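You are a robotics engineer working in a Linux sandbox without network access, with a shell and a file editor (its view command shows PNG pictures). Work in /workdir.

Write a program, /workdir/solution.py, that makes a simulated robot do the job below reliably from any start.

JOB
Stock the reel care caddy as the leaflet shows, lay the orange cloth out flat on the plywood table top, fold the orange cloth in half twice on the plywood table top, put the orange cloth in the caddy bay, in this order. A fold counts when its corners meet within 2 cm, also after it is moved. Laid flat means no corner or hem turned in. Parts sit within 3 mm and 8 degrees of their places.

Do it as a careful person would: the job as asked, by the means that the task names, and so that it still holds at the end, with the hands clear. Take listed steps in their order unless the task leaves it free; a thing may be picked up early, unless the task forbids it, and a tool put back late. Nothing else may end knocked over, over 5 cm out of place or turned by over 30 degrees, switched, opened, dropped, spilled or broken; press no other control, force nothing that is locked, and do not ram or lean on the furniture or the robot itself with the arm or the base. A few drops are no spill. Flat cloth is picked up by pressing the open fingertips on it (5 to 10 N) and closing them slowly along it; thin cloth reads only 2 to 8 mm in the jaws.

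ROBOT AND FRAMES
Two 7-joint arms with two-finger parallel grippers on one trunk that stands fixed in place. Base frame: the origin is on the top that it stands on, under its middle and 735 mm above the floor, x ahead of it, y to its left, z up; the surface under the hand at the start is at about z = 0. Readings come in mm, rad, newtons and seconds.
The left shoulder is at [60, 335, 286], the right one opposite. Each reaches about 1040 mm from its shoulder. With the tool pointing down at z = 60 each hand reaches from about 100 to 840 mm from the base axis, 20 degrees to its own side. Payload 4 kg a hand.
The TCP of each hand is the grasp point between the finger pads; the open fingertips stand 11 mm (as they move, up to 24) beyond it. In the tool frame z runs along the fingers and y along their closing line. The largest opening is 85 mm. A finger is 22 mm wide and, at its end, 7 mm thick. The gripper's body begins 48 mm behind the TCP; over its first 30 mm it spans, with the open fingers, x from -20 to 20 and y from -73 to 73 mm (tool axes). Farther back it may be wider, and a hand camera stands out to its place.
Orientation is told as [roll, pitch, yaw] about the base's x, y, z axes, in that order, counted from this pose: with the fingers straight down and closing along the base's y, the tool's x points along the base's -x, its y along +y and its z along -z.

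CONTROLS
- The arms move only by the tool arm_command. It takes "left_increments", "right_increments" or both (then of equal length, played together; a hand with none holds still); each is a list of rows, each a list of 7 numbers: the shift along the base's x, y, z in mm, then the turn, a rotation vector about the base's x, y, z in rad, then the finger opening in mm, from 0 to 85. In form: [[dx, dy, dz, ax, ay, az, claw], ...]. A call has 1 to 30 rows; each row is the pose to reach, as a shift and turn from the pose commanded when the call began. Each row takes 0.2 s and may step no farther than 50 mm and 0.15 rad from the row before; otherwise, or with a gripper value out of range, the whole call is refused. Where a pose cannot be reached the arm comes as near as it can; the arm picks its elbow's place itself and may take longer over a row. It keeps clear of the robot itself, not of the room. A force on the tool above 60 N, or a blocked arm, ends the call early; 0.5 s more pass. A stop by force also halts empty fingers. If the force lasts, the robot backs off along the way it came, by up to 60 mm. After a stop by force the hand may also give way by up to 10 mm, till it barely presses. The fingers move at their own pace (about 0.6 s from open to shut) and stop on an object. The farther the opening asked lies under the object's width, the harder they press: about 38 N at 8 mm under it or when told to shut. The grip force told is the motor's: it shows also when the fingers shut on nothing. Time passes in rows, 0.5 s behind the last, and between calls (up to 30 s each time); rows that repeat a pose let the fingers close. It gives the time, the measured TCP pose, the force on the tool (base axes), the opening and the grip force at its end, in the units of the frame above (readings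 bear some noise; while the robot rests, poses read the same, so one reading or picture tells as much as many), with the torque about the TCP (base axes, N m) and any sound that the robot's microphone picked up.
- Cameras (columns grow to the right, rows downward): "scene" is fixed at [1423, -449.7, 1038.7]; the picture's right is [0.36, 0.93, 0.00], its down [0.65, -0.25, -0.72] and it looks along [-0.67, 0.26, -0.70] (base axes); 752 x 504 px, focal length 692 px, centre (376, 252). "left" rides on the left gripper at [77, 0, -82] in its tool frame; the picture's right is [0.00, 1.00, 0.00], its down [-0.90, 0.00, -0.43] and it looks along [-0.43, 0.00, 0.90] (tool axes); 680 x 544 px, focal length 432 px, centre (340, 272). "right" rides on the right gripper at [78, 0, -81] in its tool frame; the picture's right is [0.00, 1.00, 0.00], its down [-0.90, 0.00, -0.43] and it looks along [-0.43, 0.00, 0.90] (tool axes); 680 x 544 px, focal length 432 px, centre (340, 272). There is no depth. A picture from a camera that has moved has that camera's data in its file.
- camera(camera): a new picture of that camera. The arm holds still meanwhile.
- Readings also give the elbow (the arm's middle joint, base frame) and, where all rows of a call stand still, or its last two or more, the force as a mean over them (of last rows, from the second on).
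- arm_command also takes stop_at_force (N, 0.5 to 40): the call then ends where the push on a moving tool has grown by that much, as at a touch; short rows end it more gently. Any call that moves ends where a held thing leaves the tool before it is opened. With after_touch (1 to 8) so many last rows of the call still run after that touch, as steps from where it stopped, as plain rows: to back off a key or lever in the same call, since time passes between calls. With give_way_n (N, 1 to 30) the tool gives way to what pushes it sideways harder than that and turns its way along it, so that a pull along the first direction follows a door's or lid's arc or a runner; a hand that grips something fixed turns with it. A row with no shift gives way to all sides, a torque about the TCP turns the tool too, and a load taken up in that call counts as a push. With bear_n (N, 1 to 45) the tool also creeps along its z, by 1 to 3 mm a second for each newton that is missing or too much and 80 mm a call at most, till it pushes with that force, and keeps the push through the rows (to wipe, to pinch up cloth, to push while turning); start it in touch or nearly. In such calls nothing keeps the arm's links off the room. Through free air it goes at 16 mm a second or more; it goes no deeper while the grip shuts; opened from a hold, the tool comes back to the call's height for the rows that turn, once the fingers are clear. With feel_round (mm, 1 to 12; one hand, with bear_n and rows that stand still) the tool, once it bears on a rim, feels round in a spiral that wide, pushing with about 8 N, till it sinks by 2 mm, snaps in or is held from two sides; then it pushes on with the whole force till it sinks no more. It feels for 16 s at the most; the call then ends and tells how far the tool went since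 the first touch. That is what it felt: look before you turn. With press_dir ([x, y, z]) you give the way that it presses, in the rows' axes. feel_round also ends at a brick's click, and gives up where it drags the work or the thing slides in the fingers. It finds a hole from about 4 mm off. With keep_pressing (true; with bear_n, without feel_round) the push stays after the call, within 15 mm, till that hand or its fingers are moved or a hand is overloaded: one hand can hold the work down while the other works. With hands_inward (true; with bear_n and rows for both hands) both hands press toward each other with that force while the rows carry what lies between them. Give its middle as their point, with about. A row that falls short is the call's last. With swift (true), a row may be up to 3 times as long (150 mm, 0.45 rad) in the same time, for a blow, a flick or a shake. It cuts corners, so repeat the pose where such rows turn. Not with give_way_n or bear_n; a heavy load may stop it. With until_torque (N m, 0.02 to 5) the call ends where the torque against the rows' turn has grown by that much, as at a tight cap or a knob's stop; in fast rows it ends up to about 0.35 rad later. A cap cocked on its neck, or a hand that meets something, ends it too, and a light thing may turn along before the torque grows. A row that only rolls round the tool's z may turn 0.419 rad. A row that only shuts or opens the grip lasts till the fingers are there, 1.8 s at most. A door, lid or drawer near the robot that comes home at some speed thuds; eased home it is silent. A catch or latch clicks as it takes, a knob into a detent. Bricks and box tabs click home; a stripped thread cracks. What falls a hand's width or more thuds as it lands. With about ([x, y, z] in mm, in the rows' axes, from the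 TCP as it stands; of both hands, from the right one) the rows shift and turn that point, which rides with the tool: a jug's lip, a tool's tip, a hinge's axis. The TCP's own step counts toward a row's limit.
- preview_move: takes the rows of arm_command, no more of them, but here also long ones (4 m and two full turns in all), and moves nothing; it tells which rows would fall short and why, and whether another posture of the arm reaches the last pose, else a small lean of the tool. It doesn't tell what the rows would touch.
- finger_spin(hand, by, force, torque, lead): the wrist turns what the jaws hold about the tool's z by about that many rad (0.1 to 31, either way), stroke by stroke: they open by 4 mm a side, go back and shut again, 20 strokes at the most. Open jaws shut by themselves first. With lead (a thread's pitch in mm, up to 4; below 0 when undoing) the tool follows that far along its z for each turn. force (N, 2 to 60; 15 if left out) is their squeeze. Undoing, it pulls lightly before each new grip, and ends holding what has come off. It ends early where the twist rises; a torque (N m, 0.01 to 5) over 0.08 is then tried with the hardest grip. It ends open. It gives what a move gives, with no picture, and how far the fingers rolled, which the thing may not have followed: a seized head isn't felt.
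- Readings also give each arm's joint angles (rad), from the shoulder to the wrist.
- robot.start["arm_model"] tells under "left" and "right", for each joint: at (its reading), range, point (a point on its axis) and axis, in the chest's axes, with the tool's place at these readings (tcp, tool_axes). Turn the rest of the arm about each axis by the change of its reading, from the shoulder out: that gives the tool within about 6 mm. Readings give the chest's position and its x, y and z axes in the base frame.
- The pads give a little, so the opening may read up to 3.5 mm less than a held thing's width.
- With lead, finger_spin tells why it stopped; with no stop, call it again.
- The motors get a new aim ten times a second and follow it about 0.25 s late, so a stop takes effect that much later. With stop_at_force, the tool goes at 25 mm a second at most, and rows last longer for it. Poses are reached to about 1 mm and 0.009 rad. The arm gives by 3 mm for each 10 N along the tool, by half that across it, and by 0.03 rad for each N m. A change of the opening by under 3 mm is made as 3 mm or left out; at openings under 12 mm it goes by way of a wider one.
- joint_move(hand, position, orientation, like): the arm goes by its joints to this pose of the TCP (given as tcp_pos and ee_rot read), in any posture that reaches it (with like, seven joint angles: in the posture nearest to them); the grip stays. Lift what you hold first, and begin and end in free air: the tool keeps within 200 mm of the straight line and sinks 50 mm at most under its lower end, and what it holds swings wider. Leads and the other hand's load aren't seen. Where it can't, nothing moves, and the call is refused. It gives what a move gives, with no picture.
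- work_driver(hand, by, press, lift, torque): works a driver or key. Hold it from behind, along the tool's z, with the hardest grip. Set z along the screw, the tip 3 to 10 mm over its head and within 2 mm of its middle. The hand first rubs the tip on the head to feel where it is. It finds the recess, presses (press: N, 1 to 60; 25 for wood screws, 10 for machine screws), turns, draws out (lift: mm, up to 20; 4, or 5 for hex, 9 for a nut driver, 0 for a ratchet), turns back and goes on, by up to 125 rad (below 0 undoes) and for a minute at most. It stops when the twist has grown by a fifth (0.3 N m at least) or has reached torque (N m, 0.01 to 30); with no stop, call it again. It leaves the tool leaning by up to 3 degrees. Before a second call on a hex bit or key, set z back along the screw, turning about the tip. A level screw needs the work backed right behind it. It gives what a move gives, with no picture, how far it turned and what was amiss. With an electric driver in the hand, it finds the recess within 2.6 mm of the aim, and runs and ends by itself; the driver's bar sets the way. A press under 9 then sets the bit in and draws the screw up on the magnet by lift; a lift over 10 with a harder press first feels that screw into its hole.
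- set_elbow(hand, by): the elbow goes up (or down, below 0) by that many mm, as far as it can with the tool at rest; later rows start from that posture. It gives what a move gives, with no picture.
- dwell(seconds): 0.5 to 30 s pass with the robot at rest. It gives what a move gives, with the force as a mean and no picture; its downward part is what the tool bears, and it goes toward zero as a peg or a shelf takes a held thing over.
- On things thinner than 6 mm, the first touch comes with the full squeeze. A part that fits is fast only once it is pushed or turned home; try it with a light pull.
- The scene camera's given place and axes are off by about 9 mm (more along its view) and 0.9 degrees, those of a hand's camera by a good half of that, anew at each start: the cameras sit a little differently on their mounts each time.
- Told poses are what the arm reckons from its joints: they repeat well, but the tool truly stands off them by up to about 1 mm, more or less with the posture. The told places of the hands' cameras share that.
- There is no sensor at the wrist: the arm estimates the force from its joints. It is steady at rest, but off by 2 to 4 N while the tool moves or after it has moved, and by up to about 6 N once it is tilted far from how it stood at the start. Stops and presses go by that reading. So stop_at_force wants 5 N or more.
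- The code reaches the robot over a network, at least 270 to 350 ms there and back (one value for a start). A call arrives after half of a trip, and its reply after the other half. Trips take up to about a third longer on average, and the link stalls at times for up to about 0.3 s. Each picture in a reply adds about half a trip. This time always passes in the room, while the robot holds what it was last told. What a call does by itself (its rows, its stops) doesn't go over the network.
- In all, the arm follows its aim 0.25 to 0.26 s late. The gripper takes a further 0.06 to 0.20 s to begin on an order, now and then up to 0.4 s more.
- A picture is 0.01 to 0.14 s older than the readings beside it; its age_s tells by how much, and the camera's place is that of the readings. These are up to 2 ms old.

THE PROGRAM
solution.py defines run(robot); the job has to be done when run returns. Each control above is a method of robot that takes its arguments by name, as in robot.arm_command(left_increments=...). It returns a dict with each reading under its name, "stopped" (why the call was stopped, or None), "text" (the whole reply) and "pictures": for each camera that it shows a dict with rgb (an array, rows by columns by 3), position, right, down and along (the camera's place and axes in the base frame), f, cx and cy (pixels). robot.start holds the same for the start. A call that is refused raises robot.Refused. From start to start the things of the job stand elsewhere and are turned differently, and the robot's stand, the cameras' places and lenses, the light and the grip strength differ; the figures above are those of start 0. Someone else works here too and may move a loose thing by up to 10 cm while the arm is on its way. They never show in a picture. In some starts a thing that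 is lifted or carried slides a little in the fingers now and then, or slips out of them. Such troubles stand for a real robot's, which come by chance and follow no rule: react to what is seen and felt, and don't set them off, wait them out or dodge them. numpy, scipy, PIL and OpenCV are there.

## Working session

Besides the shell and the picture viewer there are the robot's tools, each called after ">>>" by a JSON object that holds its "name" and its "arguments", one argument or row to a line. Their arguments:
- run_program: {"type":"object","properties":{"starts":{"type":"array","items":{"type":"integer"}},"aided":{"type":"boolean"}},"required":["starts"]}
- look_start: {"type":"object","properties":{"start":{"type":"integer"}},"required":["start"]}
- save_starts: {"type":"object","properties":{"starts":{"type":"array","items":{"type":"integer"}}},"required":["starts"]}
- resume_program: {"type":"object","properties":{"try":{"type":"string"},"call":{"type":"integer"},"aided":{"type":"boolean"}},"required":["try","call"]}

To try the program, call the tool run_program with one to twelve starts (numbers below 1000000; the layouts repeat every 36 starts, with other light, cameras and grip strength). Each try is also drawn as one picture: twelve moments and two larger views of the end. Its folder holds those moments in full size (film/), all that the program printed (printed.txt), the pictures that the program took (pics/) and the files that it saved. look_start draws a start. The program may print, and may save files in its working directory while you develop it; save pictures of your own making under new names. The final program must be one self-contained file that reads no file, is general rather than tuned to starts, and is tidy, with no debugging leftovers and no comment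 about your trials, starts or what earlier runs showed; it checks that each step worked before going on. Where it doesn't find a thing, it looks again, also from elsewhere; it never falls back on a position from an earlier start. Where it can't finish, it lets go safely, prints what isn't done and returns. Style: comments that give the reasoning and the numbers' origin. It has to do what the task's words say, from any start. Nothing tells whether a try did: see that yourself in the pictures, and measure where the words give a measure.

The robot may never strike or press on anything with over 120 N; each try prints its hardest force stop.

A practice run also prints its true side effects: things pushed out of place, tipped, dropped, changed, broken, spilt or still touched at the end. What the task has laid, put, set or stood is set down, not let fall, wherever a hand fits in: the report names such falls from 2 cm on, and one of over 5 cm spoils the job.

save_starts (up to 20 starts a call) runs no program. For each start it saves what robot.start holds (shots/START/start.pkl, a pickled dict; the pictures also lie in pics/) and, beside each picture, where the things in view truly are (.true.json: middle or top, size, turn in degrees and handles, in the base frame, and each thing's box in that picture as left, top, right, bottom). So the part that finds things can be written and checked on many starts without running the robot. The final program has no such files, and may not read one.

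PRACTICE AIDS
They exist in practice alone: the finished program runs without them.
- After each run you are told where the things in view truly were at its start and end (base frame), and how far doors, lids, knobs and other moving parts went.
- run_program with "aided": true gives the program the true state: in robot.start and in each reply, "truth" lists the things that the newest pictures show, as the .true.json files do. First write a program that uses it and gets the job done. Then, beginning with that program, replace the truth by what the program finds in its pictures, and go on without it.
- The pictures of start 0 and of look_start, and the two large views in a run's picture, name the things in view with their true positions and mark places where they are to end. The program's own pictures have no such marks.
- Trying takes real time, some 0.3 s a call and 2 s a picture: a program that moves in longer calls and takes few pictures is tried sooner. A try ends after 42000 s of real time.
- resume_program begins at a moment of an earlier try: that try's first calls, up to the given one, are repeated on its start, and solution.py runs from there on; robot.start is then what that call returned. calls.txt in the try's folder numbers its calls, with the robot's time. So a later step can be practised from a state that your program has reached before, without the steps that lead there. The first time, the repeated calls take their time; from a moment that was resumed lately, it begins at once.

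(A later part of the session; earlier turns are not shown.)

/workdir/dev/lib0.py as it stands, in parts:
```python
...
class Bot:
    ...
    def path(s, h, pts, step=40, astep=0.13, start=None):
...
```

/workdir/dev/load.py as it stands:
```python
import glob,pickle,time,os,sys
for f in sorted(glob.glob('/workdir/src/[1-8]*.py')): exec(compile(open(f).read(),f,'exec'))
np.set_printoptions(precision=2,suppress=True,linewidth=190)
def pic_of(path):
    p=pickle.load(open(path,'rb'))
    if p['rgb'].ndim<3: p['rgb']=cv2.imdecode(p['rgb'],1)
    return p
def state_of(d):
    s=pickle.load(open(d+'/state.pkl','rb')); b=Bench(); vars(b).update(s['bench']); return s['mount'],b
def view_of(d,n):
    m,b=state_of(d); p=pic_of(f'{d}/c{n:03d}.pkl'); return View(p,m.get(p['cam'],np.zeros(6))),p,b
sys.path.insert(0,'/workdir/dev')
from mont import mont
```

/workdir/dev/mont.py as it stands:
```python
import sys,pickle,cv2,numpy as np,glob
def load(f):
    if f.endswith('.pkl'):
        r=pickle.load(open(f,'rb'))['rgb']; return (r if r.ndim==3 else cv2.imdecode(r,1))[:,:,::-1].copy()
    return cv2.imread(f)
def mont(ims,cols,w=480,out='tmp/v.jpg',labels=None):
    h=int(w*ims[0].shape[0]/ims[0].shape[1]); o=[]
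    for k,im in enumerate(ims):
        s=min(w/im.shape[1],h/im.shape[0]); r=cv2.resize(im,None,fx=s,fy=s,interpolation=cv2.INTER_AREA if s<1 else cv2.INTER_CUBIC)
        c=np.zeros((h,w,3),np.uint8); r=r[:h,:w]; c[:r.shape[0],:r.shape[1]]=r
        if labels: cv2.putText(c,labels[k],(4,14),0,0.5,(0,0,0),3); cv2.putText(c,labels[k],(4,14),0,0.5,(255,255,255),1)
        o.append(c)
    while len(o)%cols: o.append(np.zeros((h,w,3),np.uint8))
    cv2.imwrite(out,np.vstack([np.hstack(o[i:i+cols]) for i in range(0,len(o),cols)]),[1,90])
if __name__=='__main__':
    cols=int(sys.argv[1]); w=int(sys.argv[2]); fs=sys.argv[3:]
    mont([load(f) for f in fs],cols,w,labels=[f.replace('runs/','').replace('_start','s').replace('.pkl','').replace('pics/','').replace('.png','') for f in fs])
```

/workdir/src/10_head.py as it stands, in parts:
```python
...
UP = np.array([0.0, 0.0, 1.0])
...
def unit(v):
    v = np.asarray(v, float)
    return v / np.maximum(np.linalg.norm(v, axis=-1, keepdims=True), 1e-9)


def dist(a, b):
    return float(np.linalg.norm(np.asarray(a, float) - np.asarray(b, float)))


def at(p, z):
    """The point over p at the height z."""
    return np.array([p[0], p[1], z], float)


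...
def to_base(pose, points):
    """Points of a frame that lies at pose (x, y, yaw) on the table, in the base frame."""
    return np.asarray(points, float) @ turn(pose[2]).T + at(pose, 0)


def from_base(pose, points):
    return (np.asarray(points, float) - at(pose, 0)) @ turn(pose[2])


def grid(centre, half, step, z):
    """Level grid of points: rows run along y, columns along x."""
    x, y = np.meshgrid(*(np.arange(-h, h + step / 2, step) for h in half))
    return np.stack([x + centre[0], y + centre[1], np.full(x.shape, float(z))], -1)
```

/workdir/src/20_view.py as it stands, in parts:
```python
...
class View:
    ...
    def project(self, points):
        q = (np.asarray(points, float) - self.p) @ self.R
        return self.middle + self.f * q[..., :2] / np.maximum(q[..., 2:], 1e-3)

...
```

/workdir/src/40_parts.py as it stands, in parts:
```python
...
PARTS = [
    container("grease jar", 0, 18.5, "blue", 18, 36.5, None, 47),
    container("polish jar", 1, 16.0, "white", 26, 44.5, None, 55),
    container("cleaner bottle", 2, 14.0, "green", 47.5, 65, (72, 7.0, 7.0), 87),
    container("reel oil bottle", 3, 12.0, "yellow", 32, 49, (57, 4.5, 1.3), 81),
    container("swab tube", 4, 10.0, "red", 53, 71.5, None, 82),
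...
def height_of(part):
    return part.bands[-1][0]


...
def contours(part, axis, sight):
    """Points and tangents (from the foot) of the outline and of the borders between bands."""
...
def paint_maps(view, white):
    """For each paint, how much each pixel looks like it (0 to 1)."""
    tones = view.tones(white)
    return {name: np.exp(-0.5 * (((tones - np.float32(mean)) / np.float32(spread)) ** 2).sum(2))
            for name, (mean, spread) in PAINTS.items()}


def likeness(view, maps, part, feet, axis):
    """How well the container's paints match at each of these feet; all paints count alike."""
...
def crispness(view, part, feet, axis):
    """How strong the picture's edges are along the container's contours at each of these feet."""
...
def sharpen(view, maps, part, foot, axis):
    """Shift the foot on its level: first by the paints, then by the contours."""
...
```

```bash
cd /workdir; sed -n '/DROPPED/,$p' runs/009_start0/log.txt | cut -c1-230 | head -60; echo; sed -n '/survey/,$p' runs/009_start3/log.txt | cut -c1-220 | head -90
```

```text
DROPPED {'name': 'grease jar', 'centre': [430.0, -37.0, 27.0], 'size': [38.0, 38.0, 47.0], 'yaw': -53.0, 'tilt': 90, 'foot_top_z': [1.0, 54.0]}
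  #46 106s/348r   | r [508.3 -58.4 290.5] F[1 1 0] w85.0 g0 q3,5,6,7 [-0.5  0.3  1.4 -1.3] ez637
  #47 picture right
  grease jar 0.22 [-37.3 -40.6  26.5] [0.91 0.41 0.  ]
  polish jar 0.55 [-70.9 -75.3   8. ] [0. 0. 1.]
  cleaner bottle 0.37 [ 20.1 -84.4  22. ] [ 0.96 -0.28  0.  ]
  reel oil bottle 0.33 [95.7  9.7  8. ] [0. 0. 1.]
  swab tube 0.5 [-31.4   7.9   8. ] [0. 0. 1.]
  wax stick 0.56 [-95.1   5.4   8. ] [0. 0. 1.]
  graphite tube 0.35 [32.2 11.9  8. ] [0. 0. 1.]
  #48 113s/368r   | r [430.8  41.2 289.4] F[0 0 1] w85.0 g0 q3,5,6,7 [-1.1  0.7  1.6  0.6] ez594
  #49 picture right
  grease jar 0.3 [-32.1 -43.6  26.5] [0.67 0.74 0.  ]
  #50 117s/381r   | r [500.4  14.5 290. ] F[-2  1  2] w85.0 g0 q3,5,6,7 [-0.8  0.5  1.6 -0.3] ez597
  #51 picture right
  grease jar 0.29 [-33.  -42.7  26.5] [0.77 0.64 0.  ]
  #52 122s/397r   | r [468.8 -94.3 290.4] F[0 0 1] w85.0 g0 q3,5,6,7 [-0.4  0.2  1.3 -2. ] ez667
  #53 picture right
  grease jar 0.19 [-37.3 -40.6  26.5] [0.91 0.41 0.  ]
  #54 130s/420r   | r [393.6  -1.2 289.5] F[-1  1  0] w85.0 g0 q3,5,6,7 [-1.3  0.7  1.5  1. ] ez609
  #55 132s/426r   | r [385.6  10.4 290.5] F[-1  0  0] w85.0 g0 q3,5,6,7 [-1.4  0.8  1.6  1.3] ez593
  #56 picture right
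  grease jar 0.4 [-30.  -48.7  26.5] [0.77 0.64 0.  ]
  #57 139s/448r   | r [442.4 -41.9 149.6] F[-2  2  0] w85.0 g0 q3,5,6,7 [-0.5  0.3  1.  -1.5] ez631
  #58 picture right
  #59 145s/468r   | r [429.7 -26.6 150.4] F[0 0 2] w85.0 g0 q3,5,6,7 [-1.1  0.8  1.2  0.6] ez573
  #60 picture right
grease jar fallen Sighting(foot=array([411.95, -49.99,  26.07]), axis=array([ 0.8 ,  0.59, -0.  ]), score=np.float64(0.3935813903808594)) (np.float64(-4.809077251414209), array([446.31, -24.58,  34.59,   0.64,  -0.49,  -0.36,  59.
  #61 152s/490r   | r [446.7 -24.3 144.9] F[-2  0  1] w59.1 g0 q3,5,6,7 [-0.6  0.4  1.9 -0.3] ez463
  #62 155s/502r  {'stop_at_force': 7} | r [446.8 -24.1 105.2] F[2 0 3] w59.1 g0 q3,5,6,7 [-0.6  0.4  1.9 -0.3] ez446 STOP: stopped in row 2 (right hand): the force on the tool changed by as much as was asked; the commanded pose no
  #63 156s/508r   | r [446.9 -24.1 107.3] F[ 0 -1 -1] w59.1 g0 q3,5,6,7 [-0.6  0.4  1.9 -0.3] ez447
  #64 158s/519r   | r [446.9 -24.1 107. ] F[ 0 -1 -1] w33.2 g0 q3,5,6,7 [-0.6  0.4  1.9 -0.3] ez447
  #65 160s/524r   | r [446.8 -24.1 107. ] F[ 0 -1 -1] w51.1 g0 q3,5,6,7 [-0.6  0.4  1.9 -0.3] ez447
  #66 161s/528r   | r [483.    3.2 172.6] F[-2 -1  0] w51.1 g0 q3,5,6,7 [-0.6  0.4  2.  -0.2] ez454
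  #67 165s/541r   | r [509.5 -57.7 289.9] F[0 1 0] w85.0 g0 q3,5,6,7 [-0.5  0.2  1.4 -1.3] ez639
  #68 picture right
  grease jar 0.2 [-37.3 -37.6  26.5] [0.91 0.41 0.  ]
  polish jar 0.54 [-70.8 -75.1   8. ] [0. 0. 1.]
  cleaner bottle 0.35 [ 20.1 -84.4  22. ] [ 0.96 -0.28  0.  ]
  reel oil bottle 0.28 [95.7  9.8  8. ] [0. 0. 1.]
  swab tube 0.52 [-31.4   8.    8. ] [0. 0. 1.]
  wax stick 0.56 [-95.1   5.3   8. ] [0. 0. 1.]
  graphite tube 0.31 [32.3 12.2  8. ] [0. 0. 1.]
  #69 172s/561r   | r [430.8  40.7 289.5] F[-2  2  1] w85.0 g0 q3,5,6,7 [-1.   0.6  1.5  0.7] ez605
  #70 picture right
  grease jar 0.33 [-30.  -51.7  26.5] [0.77 0.64 0.  ]
  reel oil bottle 0.65 [95.5 10.4  8. ] [0. 0. 1.]
  graphite tube 0.64 [32.6 12.3  8. ] [0. 0. 1.]
  #71 178s/580r   | r [441.8 -44.4 151. ] F[-1  2  1] w85.0 g0 q3,5,6,7 [-0.4  0.3  1.  -1.4] ez635
  #72 picture right
  #73 184s/599r   | r [430.3 -30.  149.4] F[0 2 1] w85.0 g0 q3,5,6,7 [-1.   0.7  1.1  0.6] ez584
  #74 picture right
grease jar fallen Sighting(foot=array([412.58, -51.31,  21.74]), axis=array([0.79, 0.61, 0.02]), score=np.float64(0.39138302206993103)) (np.float64(-4.85393989210962), array([446.46, -25.27,  34.59,   0.66,  -0.48,  -0.37,  59.  ]
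  #75 190s/618r   | r [446.5 -25.5 145.3] F[ 0 -1  2] w59.1 g0 q3,5,6,7 [-0.6  0.4  1.9 -0.2] ez468
  #76 193s/630r  {'stop_at_force': 7} | r [447.3 -24.9 104.7] F[-1  1  3] w59.1 g0 q3,5,6,7 [-0.6  0.4  1.9 -0.2] ez449 STOP: stopped in row 2 (right hand): the force on the tool changed by as much as was asked; the commanded pose
  #77 194s/637r   | r [446.6 -24.6 105.8] F[-1  0  0] w59.1 g0 q3,5,6,7 [-0.6  0.4  1.9 -0.2] ez450
  #78 196s/647r   | r [446.6 -24.9 106.4] F[-2  0  0] w32.9 g0 q3,5,6,7 [-0.6  0.4  1.9 -0.2] ez450
  #79 198s/654r   | r [446.6 -24.9 106.4] F[-2  0  0] w51.1 g0 q3,5,6,7 [-0.6  0.4  1.9 -0.2] ez450
  #80 199s/660r   | r [482.8   2.4 171.6] F[-1  0  2] w50.8 g0 q3,5,6,7 [-0.6  0.4  2.  -0.2] ez459
  #81 203s/672r   | r [509.4 -57.3 289.9] F[-1  2  0] w84.7 g0 q3,5,6,7 [-0.4  0.2  1.4 -1.2] ez641

survey {'left': array([444.32,  -3.03,   0.  ]), 'right': array([444.81,  -2.81,  -0.01])} (np.float64(-195.0), np.float64(225.0), np.float64(135.0)) {'left': array([-1.38,  2.57,  8.5 , -0.01, -0.01,  0.01]), 'right': a
  #32 77s/254r   | r [508.5 -57.2 290.5] F[ 0 -1  0] w85.3 g0 q3,5,6,7 [-0.6  0.3  1.5 -1.3] ez632
  #33 picture right
  grease jar 0.12 [ 71.9 -83.2   8. ] [0. 0. 1.]
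  polish jar 0.67 [-68.9 -74.7   8. ] [0. 0. 1.]
  cleaner bottle 0.59 [  2.2 -77.9   8. ] [0. 0. 1.]
  reel oil bottle 0.46 [96.5  9.9  8. ] [0. 0. 1.]
  swab tube 0.58 [-30.4   8.3   8. ] [0. 0. 1.]
  wax stick 0.56 [-94.    5.4   8. ] [0. 0. 1.]
  graphite tube 0.46 [33.1 12.2  8. ] [0. 0. 1.]
  #34 83s/273r   | r [430.5  39.  290. ] F[ 2 -4 -2] w85.3 g0 q3,5,6,7 [-1.2  0.7  1.6  0.6] ez589
  #35 picture right
  grease jar 0.61 [ 70.1 -74.6   8. ] [0. 0. 1.]
  #36 88s/290r   | r [534.3 -77.9 136.2] F[ 2 -1  0] w85.3 g0 q3,5,6,7 [-0.6  0.5  1.1 -0.9] ez584
  #37 picture right
grease jar hover 0.68 [2.  0.1 0. ]
  #38 90s/298r   | r [516.8 -78.2 136. ] F[ 2 -1 -1] w61.2 g0 q3,5,6,7 [-0.7  0.5  1.1 -0.9] ez592
  #39 94s/310r  {'stop_at_force': 8} | r [515.6 -77.2  55.6] F[1 1 0] w61.2 g0 q3,5,6,7 [-0.6  0.6  0.9 -1. ] ez558
  #40 picture right
grease jar near 0.64 [  0.5  -0.4 -48. ]
  #41 96s/323r   | r [515.6 -77.1  55.8] F[1 1 0] w38.2 g21 q3,5,6,7 [-0.6  0.6  0.9 -1. ] ez558
  #42 101s/348r   | r [338.  106.   91.7] F[ 2 -1  0] w38.2 g20 q3,5,6,7 [-0.6  0.5  1.  -1.4] ez577
  #43 104s/363r  {'stop_at_force': 6} | r [337.5 105.8  55.7] F[2 0 1] w38.2 g20 q3,5,6,7 [-0.6  0.6  0.9 -1.5] ez562 STOP: stopped in row 2 (right hand): the force on the tool changed by as much as was asked; the comman
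grease jar lowered -0.1
  #44 105s/369r   | r [337.5 105.8  55.6] F[1 0 1] w50.8 g0 q3,5,6,7 [-0.6  0.6  0.9 -1.5] ez562
  #45 107s/373r   | r [337.  106.3 135.9] F[ 3 -2 -2] w50.8 g0 q3,5,6,7 [-0.6  0.5  1.1 -1.4] ez598
  #46 109s/379r   | r [351.6 105.3 135.8] F[ 1 -3  0] w85.0 g0 q3,5,6,7 [-0.6  0.5  1.1 -1.4] ez594
  #47 picture right
grease jar caddy 0.35 [ 0.  -1.2  0. ]
  #48 112s/389r   | r [395.2 -76.7 135.9] F[ 1  0 -1] w85.0 g0 q3,5,6,7 [-0.7  0.5  0.9 -1.1] ez639
  #49 picture right
polish jar hover 0.76 [ 0.9 -1.1  0. ]
  #50 114s/396r   | r [376.6 -77.8 136.5] F[ 3 -2  0] w56.2 g0 q3,5,6,7 [-0.7  0.5  0.9 -1.1] ez647
  #51 118s/409r  {'stop_at_force': 8} | r [376.1 -78.1  55.6] F[ 3 -3  1] w56.2 g0 q3,5,6,7 [-0.6  0.6  0.7 -1.2] ez612
  #52 picture right
polish jar near 0.65 [  0.2  -0.4 -48. ]
  #53 120s/419r   | r [376.1 -78.2  55.9] F[ 1 -2  1] w32.8 g20 q3,5,6,7 [-0.6  0.6  0.7 -1.2] ez611
  #54 130s/463r  {'stop_at_force': 10} | r [385.4 104.1  85.4] F[ 0 -2 -2] w32.8 g20 q3,5,6,7 [-0.6  0.5  1.  -1.3] ez562
  #55 133s/477r  {'stop_at_force': 6} | r [385.9 104.7  55.8] F[ 2 -2  0] w32.8 g21 q3,5,6,7 [-0.6  0.5  0.9 -1.3] ez549 STOP: stopped in row 2 (right hand): the force on the tool changed by as much as was asked; the com
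polish jar lowered -0.1
  #56 134s/483r   | r [385.9 104.7  55.8] F[ 2 -2  0] w45.7 g0 q3,5,6,7 [-0.6  0.5  0.9 -1.3] ez549
  #57 136s/488r   | r [386.7 104.6 136.2] F[-1 -1  0] w45.7 g0 q3,5,6,7 [-0.6  0.5  1.1 -1.3] ez584
  #58 137s/492r   | r [402.4 104.1 135.3] F[ 0 -2 -1] w85.3 g0 q3,5,6,7 [-0.6  0.5  1.1 -1.2] ez578
  #59 picture right
polish jar caddy 0.46 [-0.1  0.6  0. ]
  #60 140s/502r   | r [465.6 -81.2 136.3] F[ 2  0 -1] w85.3 g0 q3,5,6,7 [-0.6  0.5  1.  -1. ] ez617
  #61 picture right
cleaner bottle hover 0.75 [-0.1 -0.3  0. ]
  #62 142s/510r   | r [446.  -80.7 136.3] F[ 0 -2 -2] w52.6 g0 q3,5,6,7 [-0.6  0.5  0.9 -1. ] ez626
  #63 146s/522r  {'stop_at_force': 8} | r [446.5 -80.8  56.2] F[ 0 -1  1] w52.6 g0 q3,5,6,7 [-0.6  0.6  0.8 -1.1] ez590
  #64 picture right
cleaner bottle near 0.48 [  2.5  -0.2 -48. ]
  #65 148s/533r   | r [446.5 -80.9  56.2] F[-1  0  0] w28.8 g20 q3,5,6,7 [-0.6  0.6  0.8 -1.1] ez589
  #66 159s/577r  {'stop_at_force': 10} | r [427.1 104.5  85.5] F[ 1 -3  0] w28.8 g20 q3,5,6,7 [-0.6  0.5  1.1 -1.2] ez547
  #67 160s/585r  {'stop_at_force': 6} | r [428.5 105.   75.8] F[ 3 -2  0] w28.8 g20 q3,5,6,7 [-0.6  0.5  1.  -1.2] ez544 STOP: stopped in row 2 (right hand): the force on the tool changed by as much as was asked; the com
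cleaner bottle lowered 19.6
  #68 178s/691r  {'bear_n': 9, 'feel_round': 4} | r [427.2 108.   68.4] F[ 3 -5  6] w28.8 g20 q3,5,6,7 [-0.5  0.5  1.  -1.2] ez541
  #69 179s/700r  {'stop_at_force': 6} | r [429.1 107.9  66.1] F[ 3 -3  1] w28.8 g20 q3,5,6,7 [-0.5  0.5  1.  -1.2] ez540 STOP: stopped in row 1 (right hand): the force on the tool changed by as much as was asked; the com
cleaner bottle lowered 9.9
  #70 183s/719r   | r [444.3 -80.1  80.7] F[ 1 -2 -1] w28.8 g20 q3,5,6,7 [-0.5  0.5  0.8 -1. ] ez606
  #71 186s/728r  {'stop_at_force': 6} | r [444.  -80.4  57.8] F[2 0 0] w28.8 g20 q3,5,6,7 [-0.5  0.5  0.8 -1. ] ez595 STOP: stopped in row 2 (right hand): the force on the tool changed by as much as was asked; the comman
  #72 187s/735r   | r [444.2 -80.3  57.7] F[2 0 0] w41.8 g0 q3,5,6,7 [-0.5  0.5  0.8 -1. ] ez595
  #73 189s/740r   | r [444.4 -80.2 138.5] F[ 1 -2 -1] w41.8 g0 q3,5,6,7 [-0.6  0.4  0.9 -0.9] ez629
  #74 191s/748r   | r [508.  -58.8 289.9] F[ 1 -1  0] w85.3 g0 q3,5,6,7 [-0.5  0.3  1.4 -1.3] ez640
  #75 picture right
  cleaner bottle 0.37 [  0.1 -81.5  22. ] [1. 0. 0.]
  reel oil bottle 0.55 [96.   9.6  8. ] [0. 0. 1.]
  swab tube 0.64 [-31.    7.9   8. ] [0. 0. 1.]
  wax stick 0.57 [-94.6   5.3   8. ] [0. 0. 1.]
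  graphite tube 0.53 [32.7 11.8  8. ] [0. 0. 1.]
  #76 194s/759r   | r [488.2 -88.6 149.7] F[ 1 -2 -2] w85.3 g0 q3,5,6,7 [-0.4  0.3  1.  -1.4] ez628
  #77 picture right
  #78 200s/777r   | r [478.1 -72.7 149.3] F[ 1 -1  0] w85.3 g0 q3,5,6,7 [-1.   0.8  1.2  0.6] ez575
  #79 picture right
cleaner bottle fallen Sighting(foot=array([436.22, -80.96,  22.73]), axis=array([ 1.  , -0.03, -0.  ]), score=np.float64(0.4181879460811615)) (np.float64(11.62229076951016), array([483.94, -82.28,  35.36,  -0.03,  -0.61,
  #80 207s/801r   | r [484.5 -81.9 145. ] F[2 0 0] w50.0 g0 q3,5,6,7 [-0.6  0.2  1.8 -0.7] ez487
  #81 212s/816r  {'stop_at_force': 7} | r [483.2 -82.5  35.4] F[2 0 0] w50.0 g0 q3,5,6,7 [-0.6  0.2  1.6 -0.6] ez431
  #82 214s/825r   | r [483.3 -82.5  35.8] F[ 0 -1  0] w28.8 g20 q3,5,6,7 [-0.6  0.2  1.6 -0.6] ez431
Traceback (most recent call last):
  File "solution.py", line 1204, in run
    try: (dev_run if 'dev_run' in globals() else _run)(PROXY)
         ~~~~~~~~~~~~~~~~~~~~~~~~~~~~~~~~~~~~~~~~~~~~~^^^^^^^
  File "solution.py", line 1230, in dev_run
    st.stock(part)
    ~~~~~~~~^^^^^^
  File "solution.py", line 1136, in stock
    self.stand_up(hand, part)
    ~~~~~~~~~~~~~^^^^^^^^^^^^
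  File "solution.py", line 1109, in stand_up
    if (bench.room_at(foot) > 60 and 350 < dist(foot[:2], SHOULDER[hand][:2]) < 660
```

```bash
cd /workdir; ls runs/009_start3/film; cat runs/009_start3/calls.txt | sed -n 62,72p | cut -c1-250; python3 - <<'E'
exec(open('/workdir/dev/load.py').read())
for n in (64,75):
    p=pic_of(f'runs/009_start3/c{n:03d}.pkl'); print(n,[t for t in p['truth'] if 'clean' in t['name'] or 'caddy'==t['name'][-5:]])
    cv2.imwrite(f'tmp/a{n}.jpg',p['rgb'][...,::-1])
E
python3 dev/mont.py 2 680 tmp/a64.jpg tmp/a75.jpg
```

```text
00_0s.png
01_17s.png
02_37s.png
03_52s.png
04_70s.png
05_83s.png
06_101s.png
07_114s.png
08_137s.png
09_159s.png
10_200s.png
11_215s.png
62 141.6 s arm_command
63 145.8 s arm_command
64 146.2 s camera
65 148.2 s arm_command
66 158.8 s arm_command
67 160.4 s arm_command
68 177.8 s arm_command
69 179.2 s arm_command
70 183.4 s arm_command
71 185.6 s arm_command
72 187.1 s arm_command
64 [{'name': 'cleaner bottle', 'centre': [445.0, -80.0, 52.0], 'size': [29.0, 29.0, 87.0], 'yaw': 0.0, 'tilt': 0, 'foot_top_z': [8.0, 95.0]}, {'name': 'reel care caddy', 'centre': [445.0, -2.0, 14.0], 'size': [278.0, 270.0, 28.0], 'yaw': 0.0, 'tilt': 0, 'foot_top_z': [0.0, 28.0]}]
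75 [{'name': 'cleaner bottle', 'centre': [478.0, -82.0, 23.0], 'size': [29.0, 29.0, 87.0], 'yaw': 89.0, 'tilt': 90, 'foot_top_z': [7.0, 38.0]}, {'name': 'reel care caddy', 'centre': [436.0, -1.0, 14.0], 'size': [278.0, 270.0, 28.0], 'yaw': 0.0, 'tilt': 0, 'foot_top_z': [0.0, 28.0]}]
```

View /workdir/tmp/v.jpg

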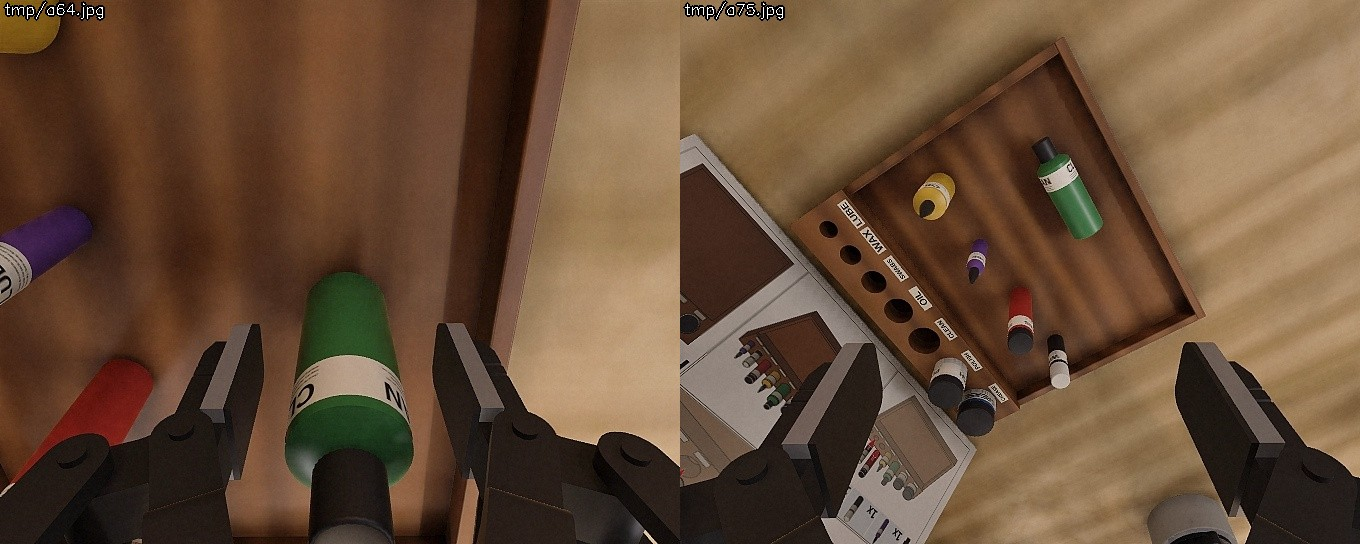

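```bash
cd /workdir; grep -h -E " (hover|near|lowered) " runs/009*/log.txt | python3 -c "
import sys,re,collections,numpy as np
D=collections.defaultdict(list)
for l in sys.stdin:
    m=re.match(r'(.*) (hover|near|lowered) (.*)',l); v=[float(x) for x in re.findall(r'-?[\d.]+',m[3])]
    D[m[1],m[2]].append(v)
np.set_printoptions(precision=1,suppress=True,linewidth=200)
for k in sorted(D):
    a=np.array(D[k]); print(k,len(a), a[:,0].round(2) if k[1]=='lowered' else (a[:,0].min(),a[:,1]))
"
```

```text
('cleaner bottle', 'hover') 10 (np.float64(0.57), array([-0.9,  0.1, -0.4, -1.2, -0.1,  0.3,  1. ,  0.1, -0.5,  0.3]))
('cleaner bottle', 'lowered') 10 [ 0.1 -0.1 -0.3 19.6  9.9 -0.1 -0.2 -0.1 -0.2 -0.1]
('cleaner bottle', 'near') 10 (np.float64(0.29), array([-0.3,  0.2,  0.1, -0.3,  2.5,  1.4, -0.3, -0.5, -0.7, -1.2]))
('graphite tube', 'hover') 1 (np.float64(0.64), array([0.2]))
('graphite tube', 'near') 1 (np.float64(0.67), array([-0.9]))
('grease jar', 'hover') 13 (np.float64(0.43), array([ 0.8,  0.1,  1.2,  1.2,  0.2,  2. ,  0.1,  1.4,  1.7,  0. ,  0.9, -0.2, -0.5]))
('grease jar', 'lowered') 11 [ 0.2 -0.1  0.  -0.1 -0.1 -0.3 -0.2 -0.1  0.   0.1 -0.1]
('grease jar', 'near') 13 (np.float64(0.4), array([ 0.1, -0.2, -0.1,  0.2, -0.6,  0.5,  0.4,  0.5,  0.5,  0.2, -0.3,  0. , -0.4]))
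('polish jar', 'hover') 14 (np.float64(0.49), array([ 0.1, -0.9,  1.1,  0.2,  0.7, -0.1,  0.9, -1.9, -0.5,  1. ,  0.1,  0.6,  0. ,  0.8]))
('polish jar', 'lowered') 11 [ 0.4  0.2  0.2 -0.  -0.1 -0.4 -0.2  0.3  0.7 -0.1 -0.4]
('polish jar', 'near') 14 (np.float64(0.53), array([-0.2,  0.4,  0.6,  0.4,  0.3,  0. ,  0.2,  0.2,  0.4,  0.8,  0. ,  0.2,  0.4,  0.2]))
('reel oil bottle', 'hover') 6 (np.float64(0.49), array([-0.8, -0.6,  0.5,  0.5,  0.3, -0.1]))
('reel oil bottle', 'lowered') 4 [-0.3  0.1 -0.1 -0.2]
('reel oil bottle', 'near') 6 (np.float64(0.51), array([-0.1,  0.2, -0.3, -0.2, -0.7, -0.5]))
('swab tube', 'hover') 4 (np.float64(0.59), array([ 0.7,  0.2, -0.6, -0.2]))
('swab tube', 'lowered') 3 [ 0.1 -0.3  0.1]
('swab tube', 'near') 4 (np.float64(0.34), array([ 0. , -0.5, -0.5, -0.5]))
('wax stick', 'hover') 11 (np.float64(0.2), array([ 0.8,  0.4, 11.2,  7.2,  7. , 19.1, 15.5,  6.6, 12.5,  6.6,  0. ]))
('wax stick', 'lowered') 1 [-0.1]
('wax stick', 'near') 3 (np.float64(0.63), array([ 0.2, -0.5,  0. ]))
```

```bash
cd /workdir; cat > dev/t13.py <<'E'
exec(open('/workdir/dev/load.py').read())
import re
def nears(dirs):
    for d in dirs:
        last=None
        for l in open(d+'/log.txt'):
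            m=re.match(r'  #(\d+) picture',l)
            if m: last=int(m[1])
            m=re.match(r'(.*) near ',l)
            if m: yield d,last,[p for p in PARTS if p.name==m[1]][0]
if __name__=='__main__':
  seen=set(); ims=[]
  for d,n,part in nears(['runs/009_start3','runs/009_start6','runs/009_start5']):
    if part.name in seen: continue
    seen.add(part.name); v,p,b=view_of(d,n); t=[t for t in p['truth'] if t['name']==part.name][0]
    maps=paint_maps(v,b.white[p['cam']]); s=sharpen(v,maps,part,at(t['centre'],8),UP); print(part.name,s,t['centre'])
    im=cv2.resize(v.rgb[...,::-1],None,fx=2,fy=2)
    for foot,c in ((s.foot,(0,0,255)),):
        pts,_=contours(part,UP,unit(v.p-foot-UP*height_of(part)/2))
        for q in v.project(foot+pts): cv2.circle(im,(int(2*q[0]+1),int(2*q[1]+1)),2,c,-1)
    ims.append(im[440:,510:850])
  cv2.imwrite('tmp/v.jpg',np.hstack(ims))
E
python3 dev/t13.py
```

```text
grease jar Sighting(foot=array([516.9, -78.2,   8. ]), axis=array([0., 0., 1.]), score=np.float64(0.6441369652748108)) [515.0, -77.0, 32.0]
polish jar Sighting(foot=array([376.5, -78.6,   8. ]), axis=array([0., 0., 1.]), score=np.float64(0.6425139904022217)) [375.0, -77.0, 36.0]
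cleaner bottle Sighting(foot=array([448.8, -81.2,   8. ]), axis=array([0., 0., 1.]), score=np.float64(0.4824620187282562)) [445.0, -80.0, 52.0]
reel oil bottle Sighting(foot=array([540.3,   6.4,   8. ]), axis=array([0., 0., 1.]), score=np.float64(0.7024657726287842)) [540.0, 8.0, 49.0]
swab tube Sighting(foot=array([413.1,   5.2,   8. ]), axis=array([0., 0., 1.]), score=np.float64(0.6173402667045593)) [413.0, 6.0, 49.0]
wax stick Sighting(foot=array([350.4,   1.9,   8. ]), axis=array([0., 0., 1.]), score=np.float64(0.6761006116867065)) [350.0, 3.0, 40.0]
graphite tube Sighting(foot=array([476.7,   8.9,   8. ]), axis=array([0., 0., 1.]), score=np.float64(0.6791353821754456)) [477.0, 10.0, 46.0]
```

View /workdir/tmp/v.jpg

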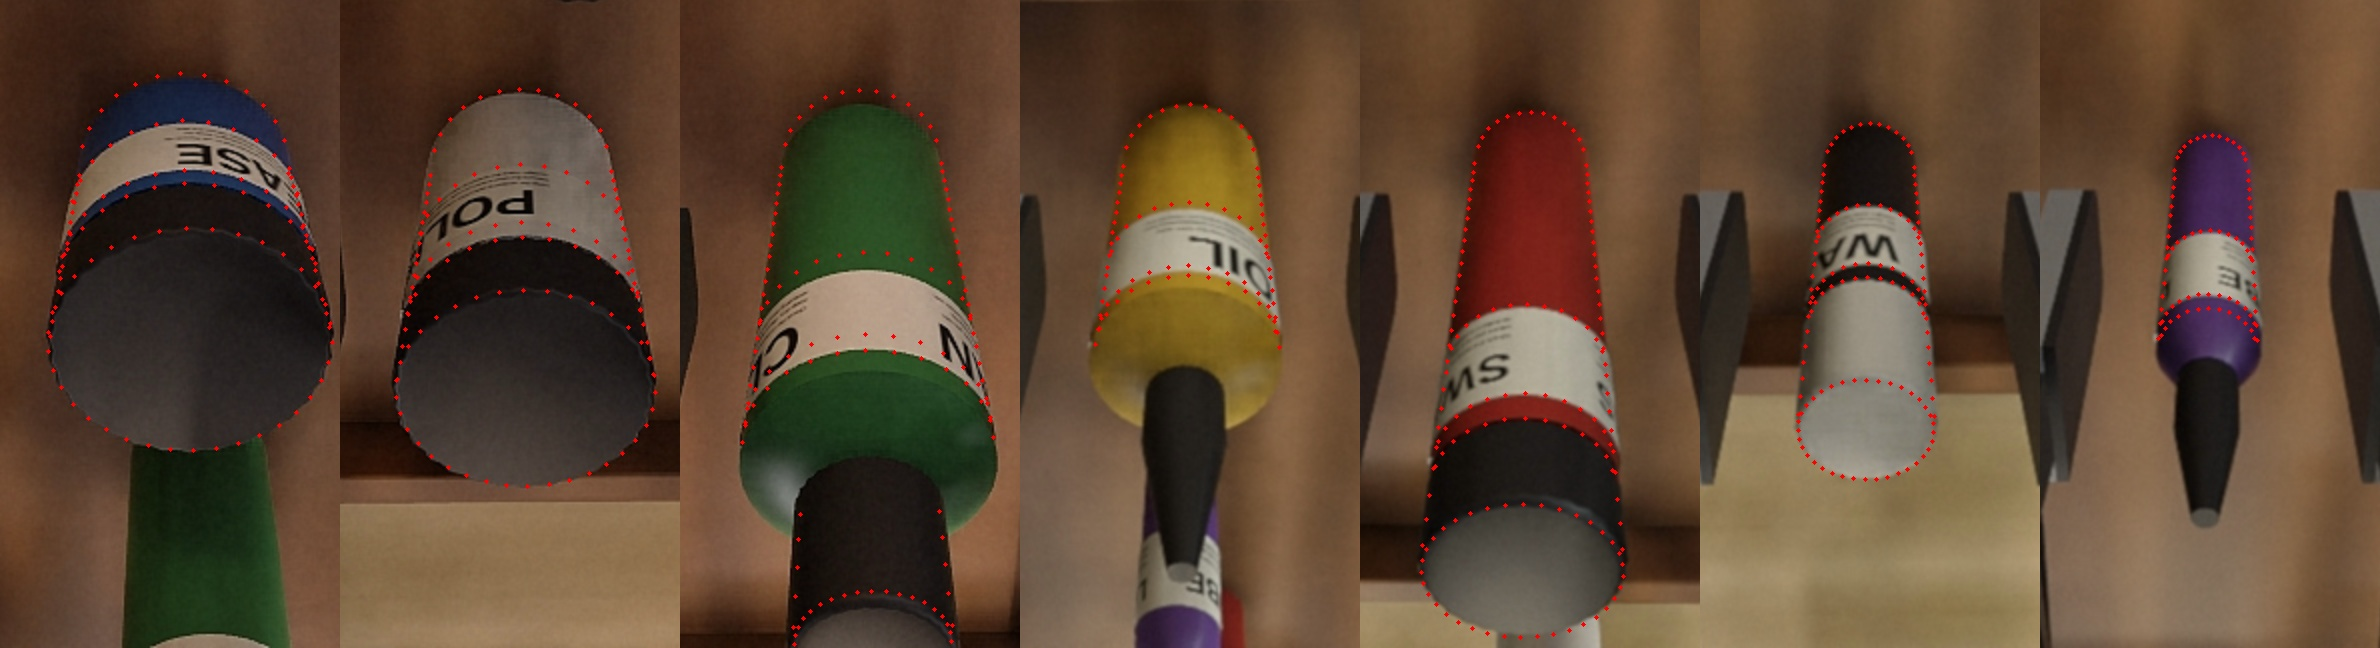

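```bash
cd /workdir; cat > dev/t14.py <<'E'
exec(open('/workdir/dev/load.py').read())
import re,collections
def shots(dirs):
    for d in dirs:
        last=None
        for l in open(d+'/log.txt'):
            m=re.match(r'  #(\d+) picture',l)
            if m: last=int(m[1])
            if 'DROPPED' in l: break
            m=re.match(r'(.*) (near|hover) ',l)
            if m: yield d,last,[p for p in PARTS if p.name==m[1]][0],m[2]
R=collections.defaultdict(list); rng=np.random.default_rng(0)
for d,n,part,kind in shots([d for d in sorted(glob.glob('runs/00[89]_*')) if os.path.exists(d+'/state.pkl')]):
    v,p,b=view_of(d,n); T={t['name']:t for t in p['truth']}
    if part.name not in T or 'reel care caddy' not in T or T[part.name]['tilt']>1: continue
    c=T['reel care caddy']; cp=np.array([*c['centre'][:2],np.radians(c['yaw'])])
    true=to_base(b.caddy[p['cam']],from_base(cp,at(T[part.name]['centre'],8)))
    maps=paint_maps(v,b.white[p['cam']])
    feet=grid(true+[*rng.uniform(-1.5,1.5,2),0],(4,4),0.5,8).reshape(-1,3)
    L=likeness(v,maps,part,feet,UP); C=crispness(v,part,feet,UP)
    for name,m in dict(old=C*(L>=.8*L.max()),p0=C,p25=C*L**.25,p5=C*L**.5,p1=C*L,t6=C*(L>=.6*L.max())).items():
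        R[kind,name].append(dist(feet[m.argmax()],true))
for k in sorted(R): a=np.sort(R[k]); print(k,len(a),np.median(a).round(2),a[-8:])
E
python3 dev/t14.py
```

```text
('hover', 'old') 140 1.45 [3.26 3.36 3.48 3.54 3.56 3.57 3.62 3.81]
('hover', 'p0') 140 1.45 [3.26 3.36 3.48 3.54 3.56 3.57 3.62 3.81]
('hover', 'p1') 140 1.37 [3.26 3.48 3.53 3.54 3.56 3.57 3.62 3.81]
('hover', 'p25') 140 1.41 [3.26 3.36 3.48 3.54 3.56 3.57 3.62 3.81]
('hover', 'p5') 140 1.38 [3.26 3.36 3.48 3.54 3.56 3.57 3.62 3.81]
('hover', 't6') 140 1.45 [3.26 3.36 3.48 3.54 3.56 3.57 3.62 3.81]
('near', 'old') 139 1.4 [3.08 3.12 3.21 3.47 4.14 4.28 4.34 4.61]
('near', 'p0') 139 1.4 [3.08 3.12 3.21 3.47 4.14 4.28 4.34 4.61]
('near', 'p1') 139 1.35 [2.98 2.98 3.04 3.04 3.08 3.12 3.21 3.35]
('near', 'p25') 139 1.4 [3.04 3.08 3.12 3.21 3.47 4.28 4.34 4.61]
('near', 'p5') 139 1.4 [2.98 2.98 3.04 3.04 3.08 3.12 3.21 3.35]
('near', 't6') 139 1.4 [3.08 3.12 3.21 3.47 4.14 4.28 4.34 4.61]
```

```bash
cd /workdir; cat > dev/t15.py <<'E'
exec(open('/workdir/dev/t14.py').read().split('R=collections')[0])
D=collections.defaultdict(list)
for d,n,part,kind in shots([d for d in sorted(glob.glob('runs/00[89]_*')) if os.path.exists(d+'/state.pkl')]):
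    if kind!='near' or len(D[part.hole])>=8: continue
    v,p,b=view_of(d,n); maps=paint_maps(v,b.white[p['cam']]); T={t['name']:t for t in p['truth']}
    if part.name not in T: continue
    feet=grid(T[part.name]['centre'],(4,4),0.5,8).reshape(-1,3)
    D[part.hole].append((v,feet[(likeness(v,maps,part,feet,UP)*crispness(v,part,feet,UP)).argmax()]))
for part in PARTS:
    def mk(x):
        r=part.radius+x[0]; bands=[(z+(x[1+min(i,3)] if i<3 or i==len(part.bands)-1 else 0),r if rr==part.radius else rr,pt) for i,(z,rr,pt) in enumerate(part.bands)]
        return part._replace(radius=r,bands=bands)
    def score(x): return np.mean([crispness(v,mk(x),grid(f,(1.2,.6),.15,8).reshape(-1,3),UP).max() for v,f in D[part.hole]])
    x=np.zeros(5); s0=score(x)
    for it in range(2):
        for k in range(5):
            c=[x+np.eye(5)[k]*t for t in ((-.3,-.15,0,.15,.3) if k==0 else (-1,-.5,0,.5,1))]; x=max(c,key=score)
    print(part.name,len(D[part.hole]),round(s0,3),round(score(x),3),x,mk(x).bands)
E
python3 dev/t15.py
```

```text
grease jar 8 0.509 0.524 [0.3 0.5 0.5 0.  0. ] [(np.float64(18.5), np.float64(18.8), 'blue'), (np.float64(33.5), np.float64(18.8), 'white'), (np.float64(36.5), np.float64(18.8), 'blue'), (np.float64(47.0), np.float64(18.8), 'black')]
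polish jar 8 0.446 0.469 [ 0.3  1.  -1.   0.5  0. ] [(np.float64(27.0), np.float64(16.3), 'white'), (np.float64(40.0), np.float64(16.3), 'white'), (np.float64(45.0), np.float64(16.3), 'white'), (np.float64(55.0), np.float64(16.3), 'black')]
cleaner bottle 8 0.32 0.38 [ 0.6  0.5  0.   0.5 -1.5] [(np.float64(48.0), np.float64(14.6), 'green'), (np.float64(62.5), np.float64(14.6), 'white'), (np.float64(65.5), np.float64(14.6), 'green'), (72, 7.0, 'green'), (np.float64(85.5), 7.0, 'black')]
reel oil bottle 8 0.42 0.524 [ 0.6  1.   1.  -1.   0. ] [(np.float64(33.0), np.float64(12.6), 'yellow'), (np.float64(48.0), np.float64(12.6), 'white'), (np.float64(48.0), np.float64(12.6), 'yellow'), (57, 4.5, 'yellow'), (np.float64(81.0), 1.3, 'black')]
swab tube 8 0.357 0.405 [ 0.45  0.5   0.5   0.   -1.  ] [(np.float64(53.5), np.float64(10.45), 'red'), (np.float64(68.5), np.float64(10.45), 'white'), (np.float64(71.5), np.float64(10.45), 'red'), (np.float64(81.0), np.float64(10.45), 'black')]
wax stick 8 0.554 0.584 [ 0.3  0.   0.   0.  -0.5] [(np.float64(27.0), np.float64(8.3), 'black'), (np.float64(42.0), np.float64(8.3), 'white'), (np.float64(45.0), np.float64(8.3), 'black'), (np.float64(63.5), np.float64(8.3), 'white')]
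graphite tube 8 0.442 0.515 [ 0.45  1.    1.    2.   -2.  ] [(np.float64(31.0), np.float64(6.95), 'purple'), (np.float64(46.0), np.float64(6.95), 'white'), (np.float64(50.0), np.float64(6.95), 'purple'), (54, 3.5, 'purple'), (np.float64(73.0), 1.3, 'black')]
```

```bash
cd /workdir; sed -n '/DROPPED/,$p' runs/009_start5/log.txt | grep -v '^  #' | cut -c1-200 | head -24; for s in 2 4 6 24 31 33; do sed -n '/DROPPED/,$p' runs/009_start$s/log.txt | grep -E 'DROPPED|fallen' | cut -c1-220; done; sed -n '/DROPPED/,$p' runs/009_start5/log.txt | grep picture | head -8
```

```text
DROPPED {'name': 'wax stick', 'centre': [434.0, -84.0, 17.0], 'size': [17.0, 17.0, 64.0], 'yaw': -14.0, 'tilt': 90, 'foot_top_z': [6.0, 28.0]}
  wax stick 0.4 [-125.1  137.5    0. ] [0. 0. 1.]
  graphite tube 0.37 [32.1 11.3  8. ] [0. 0. 1.]
wax stick hover 0.21 [11.2  1.2 28. ]
  wax stick 0.41 [-87.7 141.5   8. ] [-0.81  0.59  0.  ]
  graphite tube 0.37 [32.3 11.5  8. ] [0. 0. 1.]
wax stick fallen Sighting(foot=array([299.56, 139.37,  37.16]), axis=array([-0.42,  0.81, -0.41]), score=np.float64(0.18617916107177734)) (np.float64(-42.09845398976871), array([281.26, 159.6 ,  36.29
  wax stick 0.37 [-125.7  137.2    0. ] [0. 0. 1.]
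  graphite tube 0.29 [32.1 11.2  8. ] [0. 0. 1.]
  graphite tube 0.66 [32.3 11.4  8. ] [0. 0. 1.]
wax stick hover 0.2 [ 7.2 -6.5 28. ]
  wax stick 0.35 [-124.8  137.4    0. ] [0. 0. 1.]
  graphite tube 0.26 [32.4 11.5  8. ] [0. 0. 1.]
  graphite tube 0.66 [32.3 11.2  8. ] [0. 0. 1.]
wax stick hover 0.23 [ 7.  -6.1 28. ]
  wax stick 0.34 [-125.6  137.1    0. ] [0. 0. 1.]
  graphite tube 0.28 [32.3 11.2  8. ] [0. 0. 1.]
  graphite tube 0.66 [32.3 11.   8. ] [0. 0. 1.]
wax stick hover 0.23 [19.1 -5.7 28. ]
  wax stick 0.33 [-126.2  138.     0. ] [0. 0. 1.]
  graphite tube 0.25 [32.3 11.5  8. ] [0. 0. 1.]
  wax stick 0.32 [ 45.7 -50.4  16. ] [-0.24 -0.97  0.  ]
  graphite tube 0.64 [32.2 11.2  8. ] [0. 0. 1.]
  wax stick 0.28 [-105.1  108.9   36. ] [0.03 1.   0.  ]
DROPPED {'name': 'cleaner bottle', 'centre': [428.0, 27.0, 23.0], 'size': [29.0, 29.0, 87.0], 'yaw': -174.0, 'tilt': 90, 'foot_top_z': [6.0, 39.0]}
cleaner bottle fallen Sighting(foot=array([424.41,  69.33,  23.86]), axis=array([ 0.1 , -0.99, -0.04]), score=np.float64(0.38127821683883667)) (np.float64(-5.64090461154465), array([420.18,  40.23,  35.31,   1.67,  -0.03
DROPPED {'name': 'swab tube', 'centre': [430.0, -1.0, 19.0], 'size': [21.0, 21.0, 82.0], 'yaw': 72.0, 'tilt': 90, 'foot_top_z': [7.0, 30.0]}
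swab tube fallen Sighting(foot=array([468.21, -11.73,  18.8 ]), axis=array([-0.95,  0.3 , -0.01]), score=np.float64(0.39941588044166565)) (np.float64(9.552848901446183), array([425.74,   1.85,  35.81,   5.97,   0.25,  -0
DROPPED {'name': 'graphite tube', 'centre': [440.0, -39.0, 15.0], 'size': [14.0, 14.0, 75.0], 'yaw': 102.0, 'tilt': 90, 'foot_top_z': [7.0, 23.0]}
graphite tube fallen Sighting(foot=array([406.21, -46.51,  16.23]), axis=array([ 0.97,  0.23, -0.02]), score=np.float64(0.49858641624450684)) (np.float64(9.906752794495022), array([448.82, -36.66,  35.95,   0.23,  -0.6 ,
DROPPED {'name': 'reel oil bottle', 'centre': [421.0, -33.0, 21.0], 'size': [25.0, 25.0, 81.0], 'yaw': 62.0, 'tilt': 90, 'foot_top_z': [4.0, 37.0]}
reel oil bottle fallen Sighting(foot=array([387.27, -14.84,  23.18]), axis=array([ 0.88, -0.47,  0.  ]), score=np.float64(0.3869626820087433)) (np.float64(11.508760276886793), array([424.6 , -42.73,  34.43,  -0.49,  -0.6
DROPPED {'name': 'reel oil bottle', 'centre': [200.0, -161.0, 21.0], 'size': [25.0, 25.0, 81.0], 'yaw': 52.0, 'tilt': 90, 'foot_top_z': [3.0, 38.0]}
reel oil bottle fallen Sighting(foot=array([ 227.94, -185.61,   26.1 ]), axis=array([-0.71,  0.69, -0.14]), score=np.float64(0.518619179725647)) (np.float64(-4.701083632094994), array([ 209.2 , -157.78,   34.43,    5.52,
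reel oil bottle fallen Sighting(foot=array([ 230.59, -181.75,   28.62]), axis=array([-0.78,  0.57, -0.24]), score=np.float64(0.48379650712013245)) (np.float64(11.481861658012228), array([ 194.27, -155.28,   34.43,    5.6
DROPPED {'name': 'wax stick', 'centre': [273.0, -254.0, 17.0], 'size': [17.0, 17.0, 64.0], 'yaw': 29.0, 'tilt': 90, 'foot_top_z': [6.0, 27.0]}
wax stick fallen Sighting(foot=array([ 257.72, -226.18,   15.86]), axis=array([ 0.49, -0.87, -0.02]), score=np.float64(0.5401216149330139)) (np.float64(-11.276224009147183), array([ 265.49, -254.56,   35.95,   -1.06,   -
  #107 picture right
  #109 picture right
  #111 picture right
  #113 picture right
  #115 picture right
  #117 picture right
  #119 picture right
  #121 picture right
```

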